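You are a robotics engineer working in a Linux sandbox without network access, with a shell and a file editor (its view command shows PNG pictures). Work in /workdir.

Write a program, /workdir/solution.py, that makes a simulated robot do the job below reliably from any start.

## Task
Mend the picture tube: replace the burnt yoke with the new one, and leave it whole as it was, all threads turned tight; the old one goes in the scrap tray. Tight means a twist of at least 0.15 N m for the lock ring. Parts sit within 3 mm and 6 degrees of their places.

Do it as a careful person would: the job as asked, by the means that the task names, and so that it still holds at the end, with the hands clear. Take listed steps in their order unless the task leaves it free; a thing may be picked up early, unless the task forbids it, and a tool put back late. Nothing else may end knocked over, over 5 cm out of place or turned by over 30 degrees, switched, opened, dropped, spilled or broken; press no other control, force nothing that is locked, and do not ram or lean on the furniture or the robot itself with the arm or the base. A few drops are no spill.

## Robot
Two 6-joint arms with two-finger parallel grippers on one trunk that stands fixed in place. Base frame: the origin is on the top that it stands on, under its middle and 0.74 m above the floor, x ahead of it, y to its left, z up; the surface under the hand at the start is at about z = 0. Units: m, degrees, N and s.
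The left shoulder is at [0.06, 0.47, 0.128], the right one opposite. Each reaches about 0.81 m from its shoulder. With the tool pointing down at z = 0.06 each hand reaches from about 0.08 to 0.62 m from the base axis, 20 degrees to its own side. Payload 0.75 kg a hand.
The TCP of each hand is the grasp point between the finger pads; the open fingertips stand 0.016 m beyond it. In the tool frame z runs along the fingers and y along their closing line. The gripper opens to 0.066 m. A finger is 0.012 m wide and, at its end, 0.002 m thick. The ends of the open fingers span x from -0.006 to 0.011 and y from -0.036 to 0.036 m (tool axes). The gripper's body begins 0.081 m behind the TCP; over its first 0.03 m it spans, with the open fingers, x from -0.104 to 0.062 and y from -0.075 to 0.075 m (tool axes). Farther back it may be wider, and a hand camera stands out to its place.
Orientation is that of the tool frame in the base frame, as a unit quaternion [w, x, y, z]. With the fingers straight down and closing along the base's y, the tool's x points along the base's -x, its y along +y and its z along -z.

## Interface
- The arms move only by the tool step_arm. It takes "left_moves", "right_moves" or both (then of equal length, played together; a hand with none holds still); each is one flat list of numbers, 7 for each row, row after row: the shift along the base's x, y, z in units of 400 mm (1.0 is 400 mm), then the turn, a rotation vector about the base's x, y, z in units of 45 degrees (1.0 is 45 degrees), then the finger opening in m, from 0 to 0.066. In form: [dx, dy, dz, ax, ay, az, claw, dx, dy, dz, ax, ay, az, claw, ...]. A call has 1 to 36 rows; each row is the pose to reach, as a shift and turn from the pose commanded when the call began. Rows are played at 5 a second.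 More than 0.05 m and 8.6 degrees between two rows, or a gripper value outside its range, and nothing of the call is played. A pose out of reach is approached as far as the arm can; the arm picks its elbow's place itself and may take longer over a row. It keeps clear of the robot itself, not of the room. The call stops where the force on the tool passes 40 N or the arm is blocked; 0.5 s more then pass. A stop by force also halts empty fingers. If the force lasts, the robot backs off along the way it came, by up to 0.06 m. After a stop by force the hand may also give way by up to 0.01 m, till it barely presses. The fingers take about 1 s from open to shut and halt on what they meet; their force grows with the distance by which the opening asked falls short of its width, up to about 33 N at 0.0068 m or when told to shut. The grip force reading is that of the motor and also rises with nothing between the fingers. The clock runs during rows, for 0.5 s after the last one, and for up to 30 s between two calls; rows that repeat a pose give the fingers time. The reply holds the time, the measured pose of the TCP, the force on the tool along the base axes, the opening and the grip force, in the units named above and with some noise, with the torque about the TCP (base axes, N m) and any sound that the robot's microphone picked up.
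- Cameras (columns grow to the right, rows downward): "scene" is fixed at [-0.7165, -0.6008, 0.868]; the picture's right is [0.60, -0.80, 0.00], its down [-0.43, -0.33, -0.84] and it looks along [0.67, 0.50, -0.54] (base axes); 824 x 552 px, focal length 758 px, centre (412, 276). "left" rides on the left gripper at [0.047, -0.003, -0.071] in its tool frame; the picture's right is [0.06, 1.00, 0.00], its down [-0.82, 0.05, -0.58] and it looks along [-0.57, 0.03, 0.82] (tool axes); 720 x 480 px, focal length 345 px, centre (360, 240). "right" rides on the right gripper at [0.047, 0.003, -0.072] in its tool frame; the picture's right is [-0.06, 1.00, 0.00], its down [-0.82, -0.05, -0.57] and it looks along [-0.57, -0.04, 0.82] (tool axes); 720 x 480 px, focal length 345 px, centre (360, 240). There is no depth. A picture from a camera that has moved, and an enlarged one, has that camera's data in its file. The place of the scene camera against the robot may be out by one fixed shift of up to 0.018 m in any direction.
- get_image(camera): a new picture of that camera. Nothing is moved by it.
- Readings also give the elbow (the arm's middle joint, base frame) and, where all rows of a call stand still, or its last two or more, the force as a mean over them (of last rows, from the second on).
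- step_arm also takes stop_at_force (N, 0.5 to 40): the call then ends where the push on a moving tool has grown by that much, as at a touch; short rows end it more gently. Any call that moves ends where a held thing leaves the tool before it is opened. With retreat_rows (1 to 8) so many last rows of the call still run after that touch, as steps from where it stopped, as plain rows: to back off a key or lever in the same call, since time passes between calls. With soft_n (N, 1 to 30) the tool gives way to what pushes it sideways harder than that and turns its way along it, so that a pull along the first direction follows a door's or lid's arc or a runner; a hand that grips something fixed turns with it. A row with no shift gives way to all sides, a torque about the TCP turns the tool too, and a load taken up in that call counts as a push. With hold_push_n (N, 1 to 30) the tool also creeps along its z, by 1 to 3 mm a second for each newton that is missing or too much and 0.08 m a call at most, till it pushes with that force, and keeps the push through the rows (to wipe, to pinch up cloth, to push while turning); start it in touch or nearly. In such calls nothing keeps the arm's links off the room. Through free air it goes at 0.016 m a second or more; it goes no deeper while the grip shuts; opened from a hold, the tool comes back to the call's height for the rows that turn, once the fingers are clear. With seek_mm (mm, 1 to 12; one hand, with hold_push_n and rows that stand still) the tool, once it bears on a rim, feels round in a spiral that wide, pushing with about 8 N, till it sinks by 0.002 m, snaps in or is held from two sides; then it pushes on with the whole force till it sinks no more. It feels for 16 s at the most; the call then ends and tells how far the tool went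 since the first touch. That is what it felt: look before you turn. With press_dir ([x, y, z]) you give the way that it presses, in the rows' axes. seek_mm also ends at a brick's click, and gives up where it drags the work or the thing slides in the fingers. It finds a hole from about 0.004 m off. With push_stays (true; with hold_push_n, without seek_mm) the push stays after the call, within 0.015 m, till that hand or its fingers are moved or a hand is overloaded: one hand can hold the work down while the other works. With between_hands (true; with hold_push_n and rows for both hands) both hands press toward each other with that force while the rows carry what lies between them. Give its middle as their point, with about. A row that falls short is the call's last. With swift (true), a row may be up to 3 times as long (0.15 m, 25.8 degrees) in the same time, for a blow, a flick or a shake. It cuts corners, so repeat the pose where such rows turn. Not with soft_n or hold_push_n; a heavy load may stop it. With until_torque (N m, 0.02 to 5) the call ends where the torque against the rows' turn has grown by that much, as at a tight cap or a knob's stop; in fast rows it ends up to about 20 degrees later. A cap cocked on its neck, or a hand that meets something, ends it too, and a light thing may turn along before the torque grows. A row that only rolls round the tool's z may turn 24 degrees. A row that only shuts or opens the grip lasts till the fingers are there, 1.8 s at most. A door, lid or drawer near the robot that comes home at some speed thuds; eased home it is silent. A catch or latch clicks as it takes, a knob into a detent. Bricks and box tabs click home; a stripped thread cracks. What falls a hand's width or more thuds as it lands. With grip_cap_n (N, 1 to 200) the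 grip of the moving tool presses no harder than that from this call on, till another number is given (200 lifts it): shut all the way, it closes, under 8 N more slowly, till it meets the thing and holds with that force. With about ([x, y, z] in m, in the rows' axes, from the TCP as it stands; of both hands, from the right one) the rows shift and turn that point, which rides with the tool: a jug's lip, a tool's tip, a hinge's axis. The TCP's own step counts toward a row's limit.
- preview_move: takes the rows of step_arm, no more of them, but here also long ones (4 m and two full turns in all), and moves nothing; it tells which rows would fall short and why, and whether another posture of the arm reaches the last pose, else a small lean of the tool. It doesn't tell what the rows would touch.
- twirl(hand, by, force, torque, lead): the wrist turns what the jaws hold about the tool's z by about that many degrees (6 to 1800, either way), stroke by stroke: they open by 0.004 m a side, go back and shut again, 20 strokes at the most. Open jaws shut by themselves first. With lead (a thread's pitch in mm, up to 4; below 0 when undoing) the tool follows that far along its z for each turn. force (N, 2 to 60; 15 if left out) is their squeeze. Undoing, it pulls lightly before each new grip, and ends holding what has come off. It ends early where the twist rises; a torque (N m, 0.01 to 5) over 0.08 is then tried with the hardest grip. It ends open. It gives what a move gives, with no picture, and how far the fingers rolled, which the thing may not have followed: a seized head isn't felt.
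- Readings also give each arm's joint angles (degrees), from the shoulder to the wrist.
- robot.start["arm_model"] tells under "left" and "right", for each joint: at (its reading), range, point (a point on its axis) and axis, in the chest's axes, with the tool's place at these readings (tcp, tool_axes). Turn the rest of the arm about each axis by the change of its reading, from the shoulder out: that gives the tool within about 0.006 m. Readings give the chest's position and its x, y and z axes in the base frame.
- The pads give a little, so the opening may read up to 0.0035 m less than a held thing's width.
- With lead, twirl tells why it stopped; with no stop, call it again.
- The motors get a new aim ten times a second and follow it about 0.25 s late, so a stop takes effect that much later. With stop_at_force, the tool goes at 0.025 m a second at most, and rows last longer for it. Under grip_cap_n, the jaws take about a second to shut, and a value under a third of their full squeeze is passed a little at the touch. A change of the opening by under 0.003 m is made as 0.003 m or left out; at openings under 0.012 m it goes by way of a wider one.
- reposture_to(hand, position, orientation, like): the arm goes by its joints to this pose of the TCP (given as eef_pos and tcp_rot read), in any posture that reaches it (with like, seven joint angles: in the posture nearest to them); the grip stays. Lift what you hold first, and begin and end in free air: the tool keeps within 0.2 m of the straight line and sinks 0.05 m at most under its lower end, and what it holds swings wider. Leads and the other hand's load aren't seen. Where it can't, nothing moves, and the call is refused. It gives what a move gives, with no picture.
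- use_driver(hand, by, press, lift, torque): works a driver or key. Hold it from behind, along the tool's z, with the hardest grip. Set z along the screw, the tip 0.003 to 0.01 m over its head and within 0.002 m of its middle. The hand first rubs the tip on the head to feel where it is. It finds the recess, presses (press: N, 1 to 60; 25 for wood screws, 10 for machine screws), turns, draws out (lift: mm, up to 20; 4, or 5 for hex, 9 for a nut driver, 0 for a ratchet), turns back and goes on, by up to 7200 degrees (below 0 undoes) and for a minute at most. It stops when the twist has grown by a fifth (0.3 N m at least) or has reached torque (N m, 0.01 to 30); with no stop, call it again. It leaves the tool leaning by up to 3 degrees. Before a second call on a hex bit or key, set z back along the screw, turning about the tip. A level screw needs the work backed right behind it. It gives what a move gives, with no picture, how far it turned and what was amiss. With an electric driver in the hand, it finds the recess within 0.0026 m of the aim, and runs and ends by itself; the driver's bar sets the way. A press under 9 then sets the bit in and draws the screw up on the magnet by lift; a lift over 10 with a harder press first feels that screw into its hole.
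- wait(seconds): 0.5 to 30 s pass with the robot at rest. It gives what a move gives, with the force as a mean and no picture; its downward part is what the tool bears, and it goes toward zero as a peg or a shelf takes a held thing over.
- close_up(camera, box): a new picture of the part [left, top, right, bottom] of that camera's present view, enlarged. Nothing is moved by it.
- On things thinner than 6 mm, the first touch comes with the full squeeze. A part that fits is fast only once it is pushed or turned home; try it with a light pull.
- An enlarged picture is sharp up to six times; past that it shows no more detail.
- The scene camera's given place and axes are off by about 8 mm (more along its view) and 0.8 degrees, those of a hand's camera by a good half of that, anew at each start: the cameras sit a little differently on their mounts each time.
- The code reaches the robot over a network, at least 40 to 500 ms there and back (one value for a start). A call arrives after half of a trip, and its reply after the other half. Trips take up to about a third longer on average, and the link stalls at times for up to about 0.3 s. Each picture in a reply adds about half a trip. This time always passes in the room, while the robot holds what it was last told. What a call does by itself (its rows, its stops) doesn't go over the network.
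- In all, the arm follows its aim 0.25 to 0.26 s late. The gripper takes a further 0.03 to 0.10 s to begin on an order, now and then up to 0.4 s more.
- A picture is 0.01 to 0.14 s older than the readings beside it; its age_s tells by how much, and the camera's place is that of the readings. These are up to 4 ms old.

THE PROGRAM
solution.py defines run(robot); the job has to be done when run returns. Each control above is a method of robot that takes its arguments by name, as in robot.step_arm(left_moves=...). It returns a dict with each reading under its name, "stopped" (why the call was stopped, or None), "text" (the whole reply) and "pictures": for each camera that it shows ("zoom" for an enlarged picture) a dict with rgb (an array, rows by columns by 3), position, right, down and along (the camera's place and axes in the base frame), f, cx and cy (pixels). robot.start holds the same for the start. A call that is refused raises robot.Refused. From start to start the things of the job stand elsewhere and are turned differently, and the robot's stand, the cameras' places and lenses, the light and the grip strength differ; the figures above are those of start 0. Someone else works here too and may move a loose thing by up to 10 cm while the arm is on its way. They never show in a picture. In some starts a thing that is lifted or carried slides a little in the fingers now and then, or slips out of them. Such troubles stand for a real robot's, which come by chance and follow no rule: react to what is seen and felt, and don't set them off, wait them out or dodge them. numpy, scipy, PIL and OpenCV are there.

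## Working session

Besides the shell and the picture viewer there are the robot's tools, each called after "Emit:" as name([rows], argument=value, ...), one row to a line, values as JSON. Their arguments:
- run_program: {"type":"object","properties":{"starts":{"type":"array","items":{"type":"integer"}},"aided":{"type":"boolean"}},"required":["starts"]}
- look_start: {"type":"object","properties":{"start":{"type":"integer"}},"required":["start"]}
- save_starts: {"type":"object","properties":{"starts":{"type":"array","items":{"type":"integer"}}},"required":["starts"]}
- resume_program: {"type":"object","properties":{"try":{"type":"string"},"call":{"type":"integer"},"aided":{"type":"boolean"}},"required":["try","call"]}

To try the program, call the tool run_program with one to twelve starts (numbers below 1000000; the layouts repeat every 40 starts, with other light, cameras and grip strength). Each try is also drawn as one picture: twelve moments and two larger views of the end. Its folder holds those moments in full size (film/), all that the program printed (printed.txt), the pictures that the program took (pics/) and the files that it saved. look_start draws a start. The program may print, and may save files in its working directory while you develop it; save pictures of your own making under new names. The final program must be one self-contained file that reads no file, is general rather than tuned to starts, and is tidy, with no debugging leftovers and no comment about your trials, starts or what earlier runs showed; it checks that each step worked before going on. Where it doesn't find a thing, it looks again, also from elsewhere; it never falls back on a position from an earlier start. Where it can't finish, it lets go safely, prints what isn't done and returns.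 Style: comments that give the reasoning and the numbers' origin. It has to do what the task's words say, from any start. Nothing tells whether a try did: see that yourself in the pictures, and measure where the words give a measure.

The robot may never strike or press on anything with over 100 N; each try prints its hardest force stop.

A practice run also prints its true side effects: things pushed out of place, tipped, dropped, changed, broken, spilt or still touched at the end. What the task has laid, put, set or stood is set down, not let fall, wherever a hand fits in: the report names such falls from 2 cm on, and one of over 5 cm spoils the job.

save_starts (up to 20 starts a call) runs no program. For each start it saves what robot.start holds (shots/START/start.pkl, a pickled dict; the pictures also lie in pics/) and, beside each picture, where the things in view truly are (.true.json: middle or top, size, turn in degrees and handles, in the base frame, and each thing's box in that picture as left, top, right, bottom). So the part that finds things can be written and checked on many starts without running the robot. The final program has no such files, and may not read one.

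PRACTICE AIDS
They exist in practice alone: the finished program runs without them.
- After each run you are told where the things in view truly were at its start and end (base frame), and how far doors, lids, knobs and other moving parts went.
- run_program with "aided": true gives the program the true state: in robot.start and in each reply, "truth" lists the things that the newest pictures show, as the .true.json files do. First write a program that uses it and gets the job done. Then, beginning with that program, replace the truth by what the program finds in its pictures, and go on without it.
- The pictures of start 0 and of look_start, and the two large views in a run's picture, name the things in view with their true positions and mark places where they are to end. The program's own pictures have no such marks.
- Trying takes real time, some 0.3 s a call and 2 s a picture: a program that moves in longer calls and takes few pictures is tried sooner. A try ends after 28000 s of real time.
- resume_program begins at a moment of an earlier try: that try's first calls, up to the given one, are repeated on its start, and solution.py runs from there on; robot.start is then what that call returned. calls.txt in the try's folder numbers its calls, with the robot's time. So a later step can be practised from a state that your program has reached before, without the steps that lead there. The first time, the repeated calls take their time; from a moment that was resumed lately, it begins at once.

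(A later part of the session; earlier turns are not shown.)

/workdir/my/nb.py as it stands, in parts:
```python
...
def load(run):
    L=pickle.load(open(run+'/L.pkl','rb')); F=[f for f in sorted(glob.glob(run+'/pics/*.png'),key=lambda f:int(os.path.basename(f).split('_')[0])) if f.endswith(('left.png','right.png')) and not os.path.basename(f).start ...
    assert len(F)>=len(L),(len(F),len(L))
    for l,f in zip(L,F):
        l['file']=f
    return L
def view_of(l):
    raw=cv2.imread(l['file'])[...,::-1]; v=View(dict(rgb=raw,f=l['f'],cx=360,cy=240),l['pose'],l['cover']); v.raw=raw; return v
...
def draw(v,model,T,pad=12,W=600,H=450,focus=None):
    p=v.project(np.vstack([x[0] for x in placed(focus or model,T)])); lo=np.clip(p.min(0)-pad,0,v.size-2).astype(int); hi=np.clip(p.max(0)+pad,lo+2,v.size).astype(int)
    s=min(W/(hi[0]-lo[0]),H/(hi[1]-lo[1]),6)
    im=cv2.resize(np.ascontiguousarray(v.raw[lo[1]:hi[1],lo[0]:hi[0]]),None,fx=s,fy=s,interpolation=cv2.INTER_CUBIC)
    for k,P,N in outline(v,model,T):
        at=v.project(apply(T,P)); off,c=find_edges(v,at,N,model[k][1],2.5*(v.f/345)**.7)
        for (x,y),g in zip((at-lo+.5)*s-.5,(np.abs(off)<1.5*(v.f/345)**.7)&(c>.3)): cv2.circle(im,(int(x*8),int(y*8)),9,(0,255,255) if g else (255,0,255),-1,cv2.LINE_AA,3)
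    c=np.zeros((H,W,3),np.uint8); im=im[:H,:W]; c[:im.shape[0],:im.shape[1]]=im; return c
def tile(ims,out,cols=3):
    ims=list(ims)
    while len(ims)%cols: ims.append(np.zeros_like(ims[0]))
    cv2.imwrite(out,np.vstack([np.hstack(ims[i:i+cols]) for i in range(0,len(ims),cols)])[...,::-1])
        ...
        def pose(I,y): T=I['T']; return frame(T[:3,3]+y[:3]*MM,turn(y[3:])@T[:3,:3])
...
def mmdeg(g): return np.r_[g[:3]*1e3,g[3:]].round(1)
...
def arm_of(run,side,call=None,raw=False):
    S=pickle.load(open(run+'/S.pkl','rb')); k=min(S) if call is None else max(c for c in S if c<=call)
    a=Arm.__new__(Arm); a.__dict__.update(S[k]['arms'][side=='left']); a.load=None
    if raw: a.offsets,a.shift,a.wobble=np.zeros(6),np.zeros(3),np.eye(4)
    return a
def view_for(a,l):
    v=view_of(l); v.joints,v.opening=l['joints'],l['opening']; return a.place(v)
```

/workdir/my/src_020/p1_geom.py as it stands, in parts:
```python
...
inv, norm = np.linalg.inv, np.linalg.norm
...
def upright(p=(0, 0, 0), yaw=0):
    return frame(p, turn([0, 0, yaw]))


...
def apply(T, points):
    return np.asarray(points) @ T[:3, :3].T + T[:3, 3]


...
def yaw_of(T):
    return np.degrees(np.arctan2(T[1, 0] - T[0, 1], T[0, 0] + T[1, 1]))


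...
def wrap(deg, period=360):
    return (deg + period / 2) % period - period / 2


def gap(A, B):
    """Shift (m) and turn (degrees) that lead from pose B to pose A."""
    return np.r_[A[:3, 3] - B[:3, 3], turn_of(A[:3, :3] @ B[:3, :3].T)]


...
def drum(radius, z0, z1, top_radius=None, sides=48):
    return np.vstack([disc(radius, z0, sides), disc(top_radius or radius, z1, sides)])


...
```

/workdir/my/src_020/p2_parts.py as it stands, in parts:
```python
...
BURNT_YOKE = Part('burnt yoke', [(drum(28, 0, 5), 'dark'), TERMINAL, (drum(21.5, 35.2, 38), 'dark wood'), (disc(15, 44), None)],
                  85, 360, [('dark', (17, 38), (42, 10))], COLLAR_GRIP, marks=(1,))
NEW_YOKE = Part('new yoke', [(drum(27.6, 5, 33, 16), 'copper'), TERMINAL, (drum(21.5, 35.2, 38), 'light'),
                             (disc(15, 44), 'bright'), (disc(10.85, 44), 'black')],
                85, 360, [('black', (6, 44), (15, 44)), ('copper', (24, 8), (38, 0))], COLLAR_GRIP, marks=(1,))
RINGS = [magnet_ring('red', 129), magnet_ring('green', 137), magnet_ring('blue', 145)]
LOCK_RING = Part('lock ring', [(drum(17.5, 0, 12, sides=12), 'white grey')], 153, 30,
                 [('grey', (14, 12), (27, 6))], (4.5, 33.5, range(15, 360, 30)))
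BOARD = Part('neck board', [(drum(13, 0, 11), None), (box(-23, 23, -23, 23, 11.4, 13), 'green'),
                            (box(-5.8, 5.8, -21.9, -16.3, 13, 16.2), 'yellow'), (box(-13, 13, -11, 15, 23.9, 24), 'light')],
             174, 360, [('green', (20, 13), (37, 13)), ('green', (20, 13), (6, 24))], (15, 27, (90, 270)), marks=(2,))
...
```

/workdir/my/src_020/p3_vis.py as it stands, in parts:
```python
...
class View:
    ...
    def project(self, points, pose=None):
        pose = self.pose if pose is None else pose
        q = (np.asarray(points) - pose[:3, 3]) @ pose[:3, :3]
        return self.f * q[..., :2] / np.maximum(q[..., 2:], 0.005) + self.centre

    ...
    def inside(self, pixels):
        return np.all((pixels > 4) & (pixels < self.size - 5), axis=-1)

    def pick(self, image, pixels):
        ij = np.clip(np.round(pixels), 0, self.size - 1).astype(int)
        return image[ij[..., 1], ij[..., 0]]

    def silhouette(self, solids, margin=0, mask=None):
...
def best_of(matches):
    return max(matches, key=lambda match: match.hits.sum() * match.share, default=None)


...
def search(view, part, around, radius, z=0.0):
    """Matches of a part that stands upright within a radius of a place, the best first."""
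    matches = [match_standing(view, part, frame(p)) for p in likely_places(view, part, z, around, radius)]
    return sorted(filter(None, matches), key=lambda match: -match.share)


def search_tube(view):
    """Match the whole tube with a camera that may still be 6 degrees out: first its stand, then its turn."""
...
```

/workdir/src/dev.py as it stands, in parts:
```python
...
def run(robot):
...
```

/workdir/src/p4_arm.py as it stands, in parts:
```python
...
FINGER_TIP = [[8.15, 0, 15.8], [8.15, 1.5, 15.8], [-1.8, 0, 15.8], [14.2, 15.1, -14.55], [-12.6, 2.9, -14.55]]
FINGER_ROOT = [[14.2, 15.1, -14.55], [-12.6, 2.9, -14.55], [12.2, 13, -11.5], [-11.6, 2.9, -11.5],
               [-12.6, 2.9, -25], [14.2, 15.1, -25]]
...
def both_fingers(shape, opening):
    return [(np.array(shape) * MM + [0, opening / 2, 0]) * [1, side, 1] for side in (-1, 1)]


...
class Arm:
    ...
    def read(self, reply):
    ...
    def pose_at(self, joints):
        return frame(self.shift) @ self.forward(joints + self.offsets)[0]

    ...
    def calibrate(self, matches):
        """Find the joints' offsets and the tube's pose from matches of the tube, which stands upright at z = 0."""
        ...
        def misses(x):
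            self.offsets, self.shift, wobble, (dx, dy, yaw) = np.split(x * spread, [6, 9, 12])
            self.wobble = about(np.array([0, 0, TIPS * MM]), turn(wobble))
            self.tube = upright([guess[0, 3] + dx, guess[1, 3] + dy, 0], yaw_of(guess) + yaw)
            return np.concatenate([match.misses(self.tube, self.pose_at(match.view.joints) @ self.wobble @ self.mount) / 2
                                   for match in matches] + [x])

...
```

View /workdir/my/a.png

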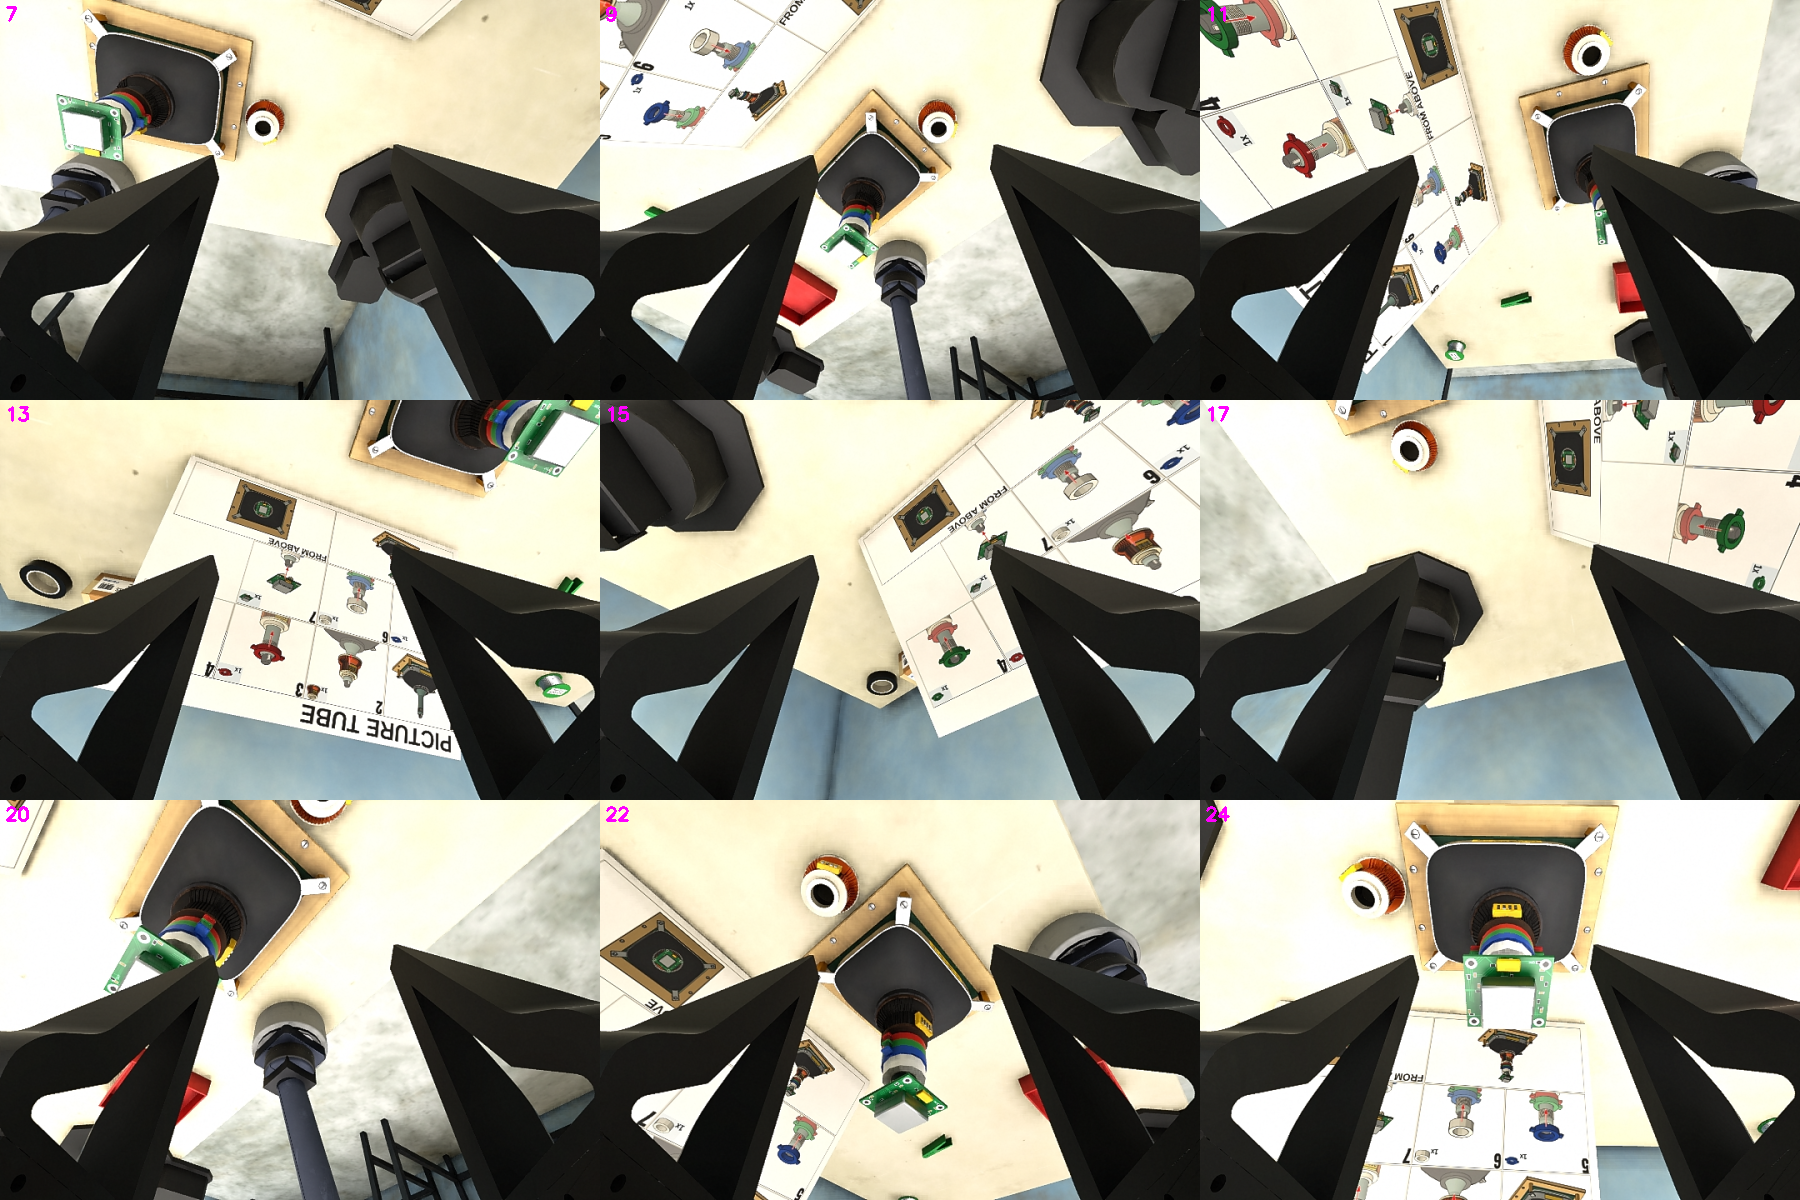

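```bash
cd /workdir && cat > my/h4.py <<'E'
exec(open('/workdir/my/nb.py').read())
R='runs/021_start3'; L=load(R); ims=[]; a=arm_of(R,'right',raw=True)
for l in L[:6]:
    v=view_for(a,l); m=search_tube(v)
    if m: print(l['call'],'%.2f'%m.share,m.hits.sum(),mmdeg(gap(m.pose,np.eye(4))))
print(a.points,a.tool,a.axes,a.zero,sep='\n')
st=pickle.load(open(glob.glob('shots/*/start.pkl')[0],'rb'))
print(st['arm_model']['left']['range'],st['arm_model']['right']['range'])
E
python3 my/h4.py
```

```text
7 0.90 353 [ 130.  -104.5   -9.3   -2.6    4.1  -88. ]
9 0.86 268 [131.7 -98.5  -9.6  -2.3   4.2 -88. ]
13 0.93 247 [ 141.9 -101.   -10.    -2.7    4.2  -88.1]
[[ 0.06 -0.47  0.08]
 [ 0.06 -0.47  0.13]
 [ 0.06 -0.47  0.43]
 [ 0.21 -0.36  0.51]
 [ 0.29 -0.31  0.55]
 [ 0.28 -0.31  0.45]]
[[-1.   -0.   -0.01  0.28]
 [-0.    1.   -0.   -0.31]
 [ 0.01 -0.   -1.    0.35]
 [ 0.    0.    0.    1.  ]]
[[ 0.    0.    1.  ]
 [-0.59  0.81  0.  ]
 [-0.59  0.81  0.  ]
 [ 0.75  0.54  0.39]
 [-0.59  0.81  0.  ]
 [-0.01 -0.   -1.  ]]
[ 35.91 -10.91  78.2    0.19 113.19  35.83]
[[-175.0, 175.0], [-104.0, 70.0], [0.0, 0.0], [2.0, 178.0], [-175.0, 175.0], [-105.0, 126.0], [-175.0, 175.0]] [[-175.0, 175.0], [-104.0, 70.0], [0.0, 0.0], [2.0, 178.0], [-175.0, 175.0], [-105.0, 126.0], [-175.0, 175.0]]
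```

```bash
cd /workdir && cat > my/h4.py <<'E'
exec(open('/workdir/my/nb.py').read())
def log(*a): print(*a)
R='runs/021_start3'; L=load(R); ims=[]; a=arm_of(R,'right',raw=True)
ms=[]
for l in L[:10]:
    v=view_for(a,l); m=search_tube(v)
    if m: print(l['call'],'%.2f'%m.share,m.hits.sum(),mmdeg(gap(m.pose,np.eye(4))),l['joints'],v.f); ms.append(m)
a.calibrate(ms)
for m in ms: print(np.median(np.abs(m.misses(a.tube,a.pose_at(m.view.joints)@a.wobble@a.mount))))
for k in range(len(ms)): a.calibrate(ms[:k]+ms[k+1:])
v=view_for(a,L[0]); model=[(p,'dark') for p in both_fingers(FINGER_TIP,v.opening)]+[(p,None) for p in both_fingers(FINGER_ROOT,v.opening)]
v.cover=[]
tile([draw(v,model,a.pose_at(v.joints)@a.wobble,20,1500,600)],'my/a.png',1)
E
python3 my/h4.py
```

```text
7 0.90 353 [ 130.  -104.5   -9.3   -2.6    4.1  -88. ] [  50.11  -13.5    82.59    0.19  110.39 -149.81] 345.2
9 0.86 268 [131.7 -98.5  -9.6  -2.3   4.2 -88. ] [ 49.61 -13.25  82.37   0.11 110.81 -90.54] 345.2
13 0.93 247 [ 141.9 -101.   -10.    -2.7    4.2  -88.1] [ 49.93 -13.76  82.74   0.31 110.84  29.81] 345.2
22 0.77 340 [ 150.9 -112.   -26.    -4.7    2.3  -89.5] [ 81.79 -16.32 105.8    3.53  93.74  27.69] 345.2
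26 0.93 315 [ 142.6 -105.7  -15.7   -3.7    3.1  -88.3] [ 68.39  -0.46  74.47   4.79 108.12 -16.38] 345.2
calibrate 5 [ 0.27 -0.32 -0.89 -3.79 -0.94  1.45] [-0.51  0.06 10.34] [ 179.87 -108.47    0.  ] -90.7 px 1.18
1.7165314446742965
1.3692277771654981
1.2040071442442533
0.627453639313726
1.1299921281628271
calibrate 4 [ 0.26 -0.97 -0.81 -3.43 -1.29  1.08] [-0.5   0.09  8.97] [ 179.   -104.91    0.  ] -90.4 px 0.81
calibrate 4 [ 0.27 -0.56 -0.59 -3.99 -1.15  1.35] [-0.51  0.07 10.81] [ 180.64 -109.15    0.  ] -90.7 px 0.89
calibrate 4 [ 0.28  2.19 -3.36 -3.54 -0.53  2.25] [-0.53 -0.11 11.01] [183.29 -97.05   0.  ] -91.4 px 0.81
calibrate 4 [ 0.32 -2.74 -0.48 -4.37  1.25  3.59] [-0.5   0.26 -1.15] [ 177.85 -123.53    0.  ] -92.7 px 1.15
calibrate 4 [ 0.33 -0.15 -1.9  -4.54  0.27  3.48] [-0.55  0.11  5.85] [ 187.91 -112.53    0.  ] -92.5 px 1.07
```

View /workdir/my/a.png

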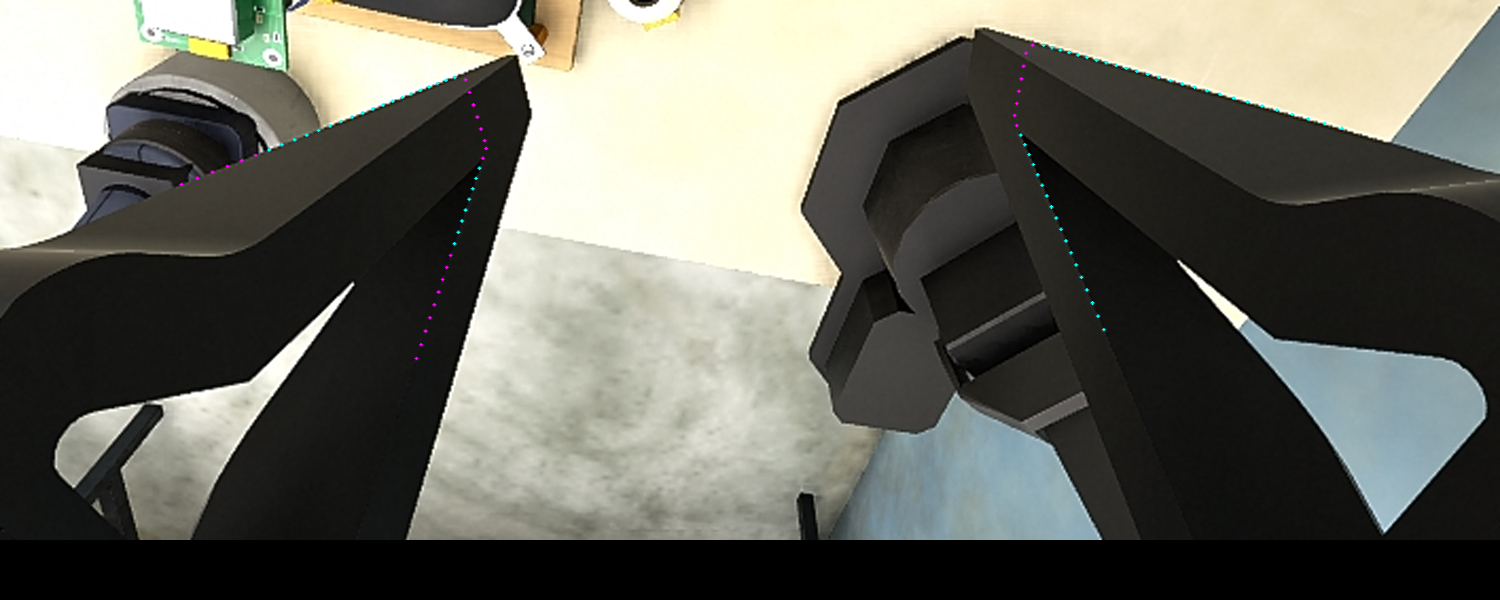

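```bash
cd /workdir && for s in 1 10 13 16 24; do echo $s; awk '/=== on lock/{f=1} /=== on neck/{f=0} f' runs/021_start$s/log.txt | grep -e stroke -e twists -e 'tight' -e 'over neck' -e fitted -e under -e "top lock"| tr -s ' ' | sed 's/\[ /[/g;s/ \]/]/g' | cut -c1-170; done; sed -n 1,30p runs/021_start10/printed.txt | cut -c1-300
```

```text
1
[387] * over neck lock ring [172.2 -99.9 188.2] -90.0 w 33.8 | last truth [0.17, -0.099] 0.188 -90.0 0
[398] * fitted lock ring [172.3 -100.4 152.6] -89.8 w 65.8 | last truth [0.17, -0.1] 0.157 -91.0 0
[400] top lock ring ('1.00', array([60]), array([-0.2, -0.1, 3.9, -0. , -0. , -1.4]))
[407] stroke [-0.6 -0.1 155.1 0.2 0.1 59.4] F [3.2 2. 7.5] M [-0.29 0.21 0.04]
[415] stroke [-0.6 -0.2 153.7 0.4 -0.6 120.4] F [0.4 2.3 8.] M [-0.13 -0.23 0.04]
[423] stroke [-0.6 -0.5 152.2 0. 0.3 -178.7] F [1.2 2.1 7.7] M [-0.21 0.12 0.01]
[432] stroke [0.8 0.3 150.8 0.7 0.1 -0.] F [-1.3 -1.4 1.1] M [0.21 -0.14 -0.13]
[444] twists [0. 0.16 0.18 0.22 0.27 0.36]
[444] * tight lock ring [172.3 -100. 150.6] -98.2 w 33.0 | last truth [0.17, -0.1] 0.153 -85.0 0
[447] top lock ring ('1.00', array([59]), array([-0.6, 0.1, 1.2, -0. , -0. , 3.7]))
[448] under ('0.83', array([16, 15, 21]), array([0.2, 0.6, -0.1, 0. , 0. , -0.6]))
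10
[444] * over neck lock ring [173.6 -99.1 188.] -89.2 w 33.9 | last truth [0.17, -0.1] 0.188 -90.0 0
[453] * fitted lock ring [173.8 -99. 153.2] -89.0 w 65.8 | last truth [0.17, -0.1] 0.157 -92.0 0
[455] top lock ring ('1.00', array([60]), array([-0.2, -0.2, 3.5, 0. , -0. , -1.7]))
[464] stroke [0.1 -0.2 154.9 0.1 -0.1 58.9] F [-1.3 1. 7.6] M [-0.23 0.16 0.06]
[473] stroke [0.1 -0.3 153.8 -0. -0.3 119.3] F [-0.2 -4.4 5.9] M [0.03 -0.06 0.04]
[481] stroke [-0.2 -0.2 152.2 0.1 -0.4 180.] F [-0.8 -1.3 8.5] M [-0.04 0. 0.05]
[490] stroke [0.1 -0.4 150.7 0.2 -0.2 -15.2] F [0.5 0.3 1.2] M [0.11 0.04 -0.08]
[508] twists [0. 0.11 0.11 0.17 0.19 0.28 0.29 0.29 0.4]
[508] * tight lock ring [174.4 -99.2 150.4] -118.5 w 32.9 | last truth [0.17, -0.1] 0.153 -104.0 0
[511] top lock ring ('0.97', array([58]), array([-0.4, -0.1, 0.2, -0. , -0. , -2.7]))
[512] under ('0.83', array([15, 15, 22]), array([0.2, 0. , 0.1, 0. , 0. , 0.5]))
13
[458] * over neck lock ring [177.3 -110.6 190.2] -92.0 w 34.0 | last truth [0.171, -0.101] 0.189 -90.0 1
[471] * fitted lock ring [176.8 -110.8 153.7] -92.1 w 65.9 | last truth [0.17, -0.1] 0.157 -92.0 0
[473] top lock ring ('1.00', array([60]), array([-0.2, 0.2, 3.5, -0. , -0. , -2.]))
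[482] stroke [-0.5 0.6 155. 0.1 -0.2 58.5] F [0.7 0. 5.1] M [-0.16 -0.1 0.05]
[492] stroke [-0.4 0.3 153.2 0.1 0. 119.] F [-1.6 0.4 8.3] M [-0.18 -0.19 0.01]
[500] stroke [-0.2 0.2 151.6 -0.3 0. 179.8] F [0.8 3.2 11.2] M [-0.22 -0.14 0.03]
[509] stroke [-0.5 0.3 149.8 -0.4 0.4 -0.9] F [-1.1 1. 1.2] M [0.02 -0.07 -0.09]
[523] twists [0. 0.11 0.19 0.2 0.23 0.31 0.36]
[523] * tight lock ring [176.1 -110. 150.5] -103.5 w 32.9 | last truth [0.17, -0.1] 0.153 -87.0 0
[526] top lock ring ('1.00', array([60]), array([-0.2, 0.1, 0.3, -0. , -0. , 2.5]))
[527] under ('0.90', array([20, 17, 18]), array([0.5, -0.4, -0.4, 0. , 0. , -1.]))
16
[435] * over neck lock ring [183.2 -101.9 188.] -91.0 w 33.8 | last truth [0.17, -0.1] 0.188 -90.0 0
[471] * over neck lock ring [182.4 -102.5 187.9] -90.9 w 33.8 | last truth [0.169, -0.1] 0.188 -90.0 0
[480] * fitted lock ring [183.1 -102.1 152.2] -90.9 w 65.7 | last truth [0.17, -0.1] 0.157 -89.0 0
[482] top lock ring ('1.00', array([60]), array([0.2, 0.1, 3.8, -0. , 0. , 0.8]))
[489] stroke [0.7 -0.3 155.5 -0.2 -0. 61.7] F [0.2 -1.4 10.5] M [-0.27 -0.05 0.05]
[501] stroke [0.6 -0.3 154.3 0. -0.5 122.1] F [1.9 2.4 -0.3] M [0.08 -0.26 0.04]
[510] stroke [0.7 0. 152.4 0.2 0.4 -176.8] F [-0.7 0.7 7.2] M [-0.11 -0.24 0.]
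[519] stroke [0. -0.4 152.1 0.2 -0.7 1.3] F [-0.6 -3. 0.2] M [0.27 0.3 -0.23]
[535] twists [0. 0.13 0.13 0.25 0.26 0.31 0.41]
[535] * tight lock ring [184.2 -101.7 151.9] -100.0 w 32.9 | last truth [0.17, -0.1] 0.153 -85.0 0
[538] top lock ring ('1.00', array([60]), array([0.1, -0. , -0.1, -0. , 0. , 4.2]))
[539] under ('0.95', array([20, 20, 23]), array([-0.1, 0.3, -0.5, -0. , -0. , -1.]))
24
[479] * over neck lock ring [168.6 -99.1 188.4] -89.6 w 32.8 | last truth [0.17, -0.099] 0.187 -113.0 3
[490] * fitted lock ring [168.8 -99.2 152.5] -89.7 w 66.0 | last truth [0.17, -0.1] 0.157 -113.0 0
[492] top lock ring ('0.98', array([59]), array([0.1, -0.2, 3.5, -0. , 0.1, 8.5]))
[501] stroke [-0.5 -0.3 154.7 0. -0.3 69.3] F [0.7 1.2 4.9] M [-0.31 0.19 0.]
[511] stroke [-0.2 -0.6 153.5 0.5 -0.2 130.1] F [-0.2 2.3 9.3] M [0.02 -0.1 0.06]
[523] stroke [-0.4 -0.6 152. -0.1 0.7 -169.2] F [-0.8 -1. 10.9] M [-0.37 0.45 0.03]
[532] stroke [-0.3 -1. 150.4 0.3 0. -2.9] F [-0.3 -3.1 0.1] M [0.26 0.18 -0.2]
[542] twists [0. 0.25 0.31 0.39]
[542] * tight lock ring [168.8 -100.5 149.6] -97.2 w 33.7 | last truth [0.17, -0.1] 0.153 -124.0 0
[545] top lock ring ('0.98', array([57]), array([-0.7, -0.1, 1.5, 0. , -0. , -3.3]))
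[546] under ('0.86', array([15, 15, 21]), array([0.3, 0.5, -0.4, 0. , 0. , 0.]))
Trying again: the green ring does not go onto the neck.
The picture tube is mended.
```

```bash
cd /workdir && cp -r src my/src_021 && python3 - <<'E'
import pickle
L=pickle.load(open('runs/021_start13/L.pkl','rb'))
print(len(L)); 
for t in L[-14]['truth']: print(t)
E
cat > my/reg.py <<'E'
exec(open('/workdir/my/nb.py').read())
import collections,multiprocessing
NAMES={'red magnet ring':RINGS[0],'green magnet ring':RINGS[1],'blue magnet ring':RINGS[2],'lock ring':LOCK_RING,'neck board':BOARD,'new yoke':NEW_YOKE,'burnt yoke':BURNT_YOKE}
want=sys.argv[1].split(',')
def one(run):
    out=[]; seen=collections.Counter()
    for l in load(run)[20:]:
        v=None
        for t in l['truth'] or []:
            part=NAMES.get(t['name'])
            if part is None or 'centre' not in t or not any(w in t['name'] for w in want) or t['foot_top_z'][0]>0.006 or t['tilt']>3 or l['load']==part.name: continue
            v=v or view_of(l); T=upright([*t['centre'][:2],t['foot_top_z'][0]],t['yaw'])
            px=v.project(apply(T,drum(part.radius+8,0,part.height,sides=12)))
            d=norm(T[:3,3]-v.pose[:3,3])
            if d>0.45 or not v.inside(px).all() or v.pick(v.silhouette(v.cover,2),px).any() or l['load']: continue
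            key=(part.name,d>0.25); seen[key]+=1
            if seen[key]>6: continue
            m=best_of(search(v,part,T[:3,3]+[0.021,-0.013,0],0.06,T[2,3]))
            e=None if m is None else wrap(yaw_of(m.pose)-t['yaw'],part.symmetry)
            out.append((run[5:],l['call'],part.name,d,e,m and m.share))
    return out
with multiprocessing.Pool(2) as p: R=sum(p.map(one,sorted(r for r in glob.glob('runs/021_*') if not r.endswith('t3'))),[])
for name in sorted({r[2] for r in R}):
    for far in (0,1):
        S=[r for r in R if r[2]==name and (r[3]>0.25)==far]
        if S: print(name,'far' if far else 'near',len(S),'none',[(r[0][9:],r[1]) for r in S if r[4] is None],'bad',[(r[0][9:],r[1],round(r[4])) for r in S if r[4] is not None and abs(r[4])>7],'sd %.1f'%np.std([r[4] for r in S if r[4] is not None and abs(r[4])<=7]))
E
time python3 my/reg.py yoke,ring,board
```

```text
115
{'name': 'new yoke', 'centre': [0.17, -0.101, 0.107], 'size': [0.056, 0.056, 0.044], 'yaw': -90.0, 'tilt': 0, 'foot_top_z': [0.085, 0.129]}
{'name': 'red magnet ring', 'centre': [0.17, -0.1, 0.133], 'size': [0.05, 0.037, 0.008], 'yaw': -90.0, 'tilt': 0, 'foot_top_z': [0.129, 0.137]}
{'name': 'green magnet ring', 'centre': [0.17, -0.1, 0.141], 'size': [0.05, 0.037, 0.008], 'yaw': -90.0, 'tilt': 0, 'foot_top_z': [0.137, 0.145]}
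{'name': 'blue magnet ring', 'centre': [0.171, -0.1, 0.149], 'size': [0.05, 0.037, 0.008], 'yaw': -91.0, 'tilt': 0, 'foot_top_z': [0.145, 0.153]}
{'name': 'lock ring', 'centre': [0.17, -0.1, 0.159], 'size': [0.034, 0.034, 0.012], 'yaw': -87.0, 'tilt': 0, 'foot_top_z': [0.153, 0.165]}
{'name': 'neck board', 'centre': [0.17, -0.1, 0.186], 'size': [0.046, 0.046, 0.024], 'yaw': -90.0, 'tilt': 0, 'foot_top_z': [0.174, 0.198]}
{'name': 'burnt yoke', 'centre': [0.204, 0.27, 0.025], 'size': [0.056, 0.056, 0.044], 'yaw': -171.0, 'tilt': 102, 'foot_top_z': [-0.018, 0.067]}
{'name': 'scrap', 'top': [0.089, 0.23, 0.004], 'size': [0.12, 0.11], 'yaw': -90.0}
{'name': 'parts carton', 'centre': [0.585, -0.5, 0.03], 'size': [0.11, 0.08, 0.06], 'yaw': -88.0, 'tilt': 0, 'foot_top_z': [0.0, 0.06]}
{'name': 'green peg', 'centre': [0.37, 0.24, 0.008], 'size': [0.074, 0.021, 0.016], 'yaw': -169.0, 'tilt': 0, 'foot_top_z': [0.0, 0.016]}
{'name': 'leaflet', 'centre': [0.418, -0.121, 0.133], 'size': [0.42, 0.193, 0.265], 'yaw': -74.0, 'tilt': 0, 'foot_top_z': [0.0, 0.265]}
{'name': 'wire reel', 'centre': [0.585, 0.42, 0.015], 'size': [0.054, 0.054, 0.03], 'yaw': -86.0, 'tilt': 0, 'foot_top_z': [0.0, 0.03]}
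blue ring near 14 none [('10', 260)] bad [] sd 0.9
blue ring far 22 none [('10', 289), ('36', 224)] bad [('14', 320, -8)] sd 2.4
burnt yoke near 17 none [('1', 246), ('13', 558), ('15', 261), ('24', 275), ('24', 594), ('24', 602), ('24', 615), ('24', 627), ('24', 647)] bad [] sd 0.8
burnt yoke far 38 none [('1', 400), ('1', 546), ('1', 552), ('1', 558), ('1', 601), ('10', 328), ('10', 399), ('10', 428), ('10', 455), ('13', 330), ('13', 363), ('13', 388), ('13', 437), ('13', 564), ('16', 318), ('16', 344), ('16', 417), ('16', 482), ('22', 261), ('22', 263), ('22', 265), ('22', 273), ('22', 327), ('24', 312), ('24', 341), ('24', 408), ('24', 458), ('24', 492), ('36', 258), ('36', 260), ('36', 268), ('36', 270), ('36', 323)] bad [] sd 0.6
green ring near 19 none [] bad [] sd 1.1
green ring far 12 none [('22', 221), ('36', 224)] bad [('36', 328, 8), ('36', 330, -8)] sd 2.2
lock ring near 24 none [] bad [('16', 255, 11), ('16', 459, 10), ('24', 278, 12), ('24', 281, 14)] sd 2.6
lock ring far 12 none [] bad [('1', 318, -11), ('10', 257, -7), ('15', 190, 11), ('22', 332, -10), ('22', 334, -12), ('22', 336, -12), ('24', 242, 14), ('24', 427, 14), ('36', 328, 8)] sd 2.8
neck board near 12 none [] bad [] sd 0.8
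neck board far 26 none [] bad [] sd 1.8
new yoke near 19 none [('1', 249), ('9', 244), ('9', 252), ('9', 260), ('9', 268), ('9', 276), ('9', 284)] bad [] sd 2.4
new yoke far 33 none [('14', 71), ('14', 290), ('2', 57), ('22', 282), ('24', 55), ('36', 282), ('36', 284), ('36', 300), ('36', 306)] bad [('22', 221, 29), ('24', 53, -8), ('24', 242, -8), ('9', 250, 10), ('9', 258, 33), ('9', 266, 10), ('9', 274, 8), ('9', 282, 9), ('9', 290, 7)] sd 2.7
red ring near 11 none [] bad [] sd 0.4
red ring far 9 none [('10', 257), ('22', 221)] bad [] sd 0.6
real	1m29.212s
user	2m37.720s
sys	0m2.880s
```

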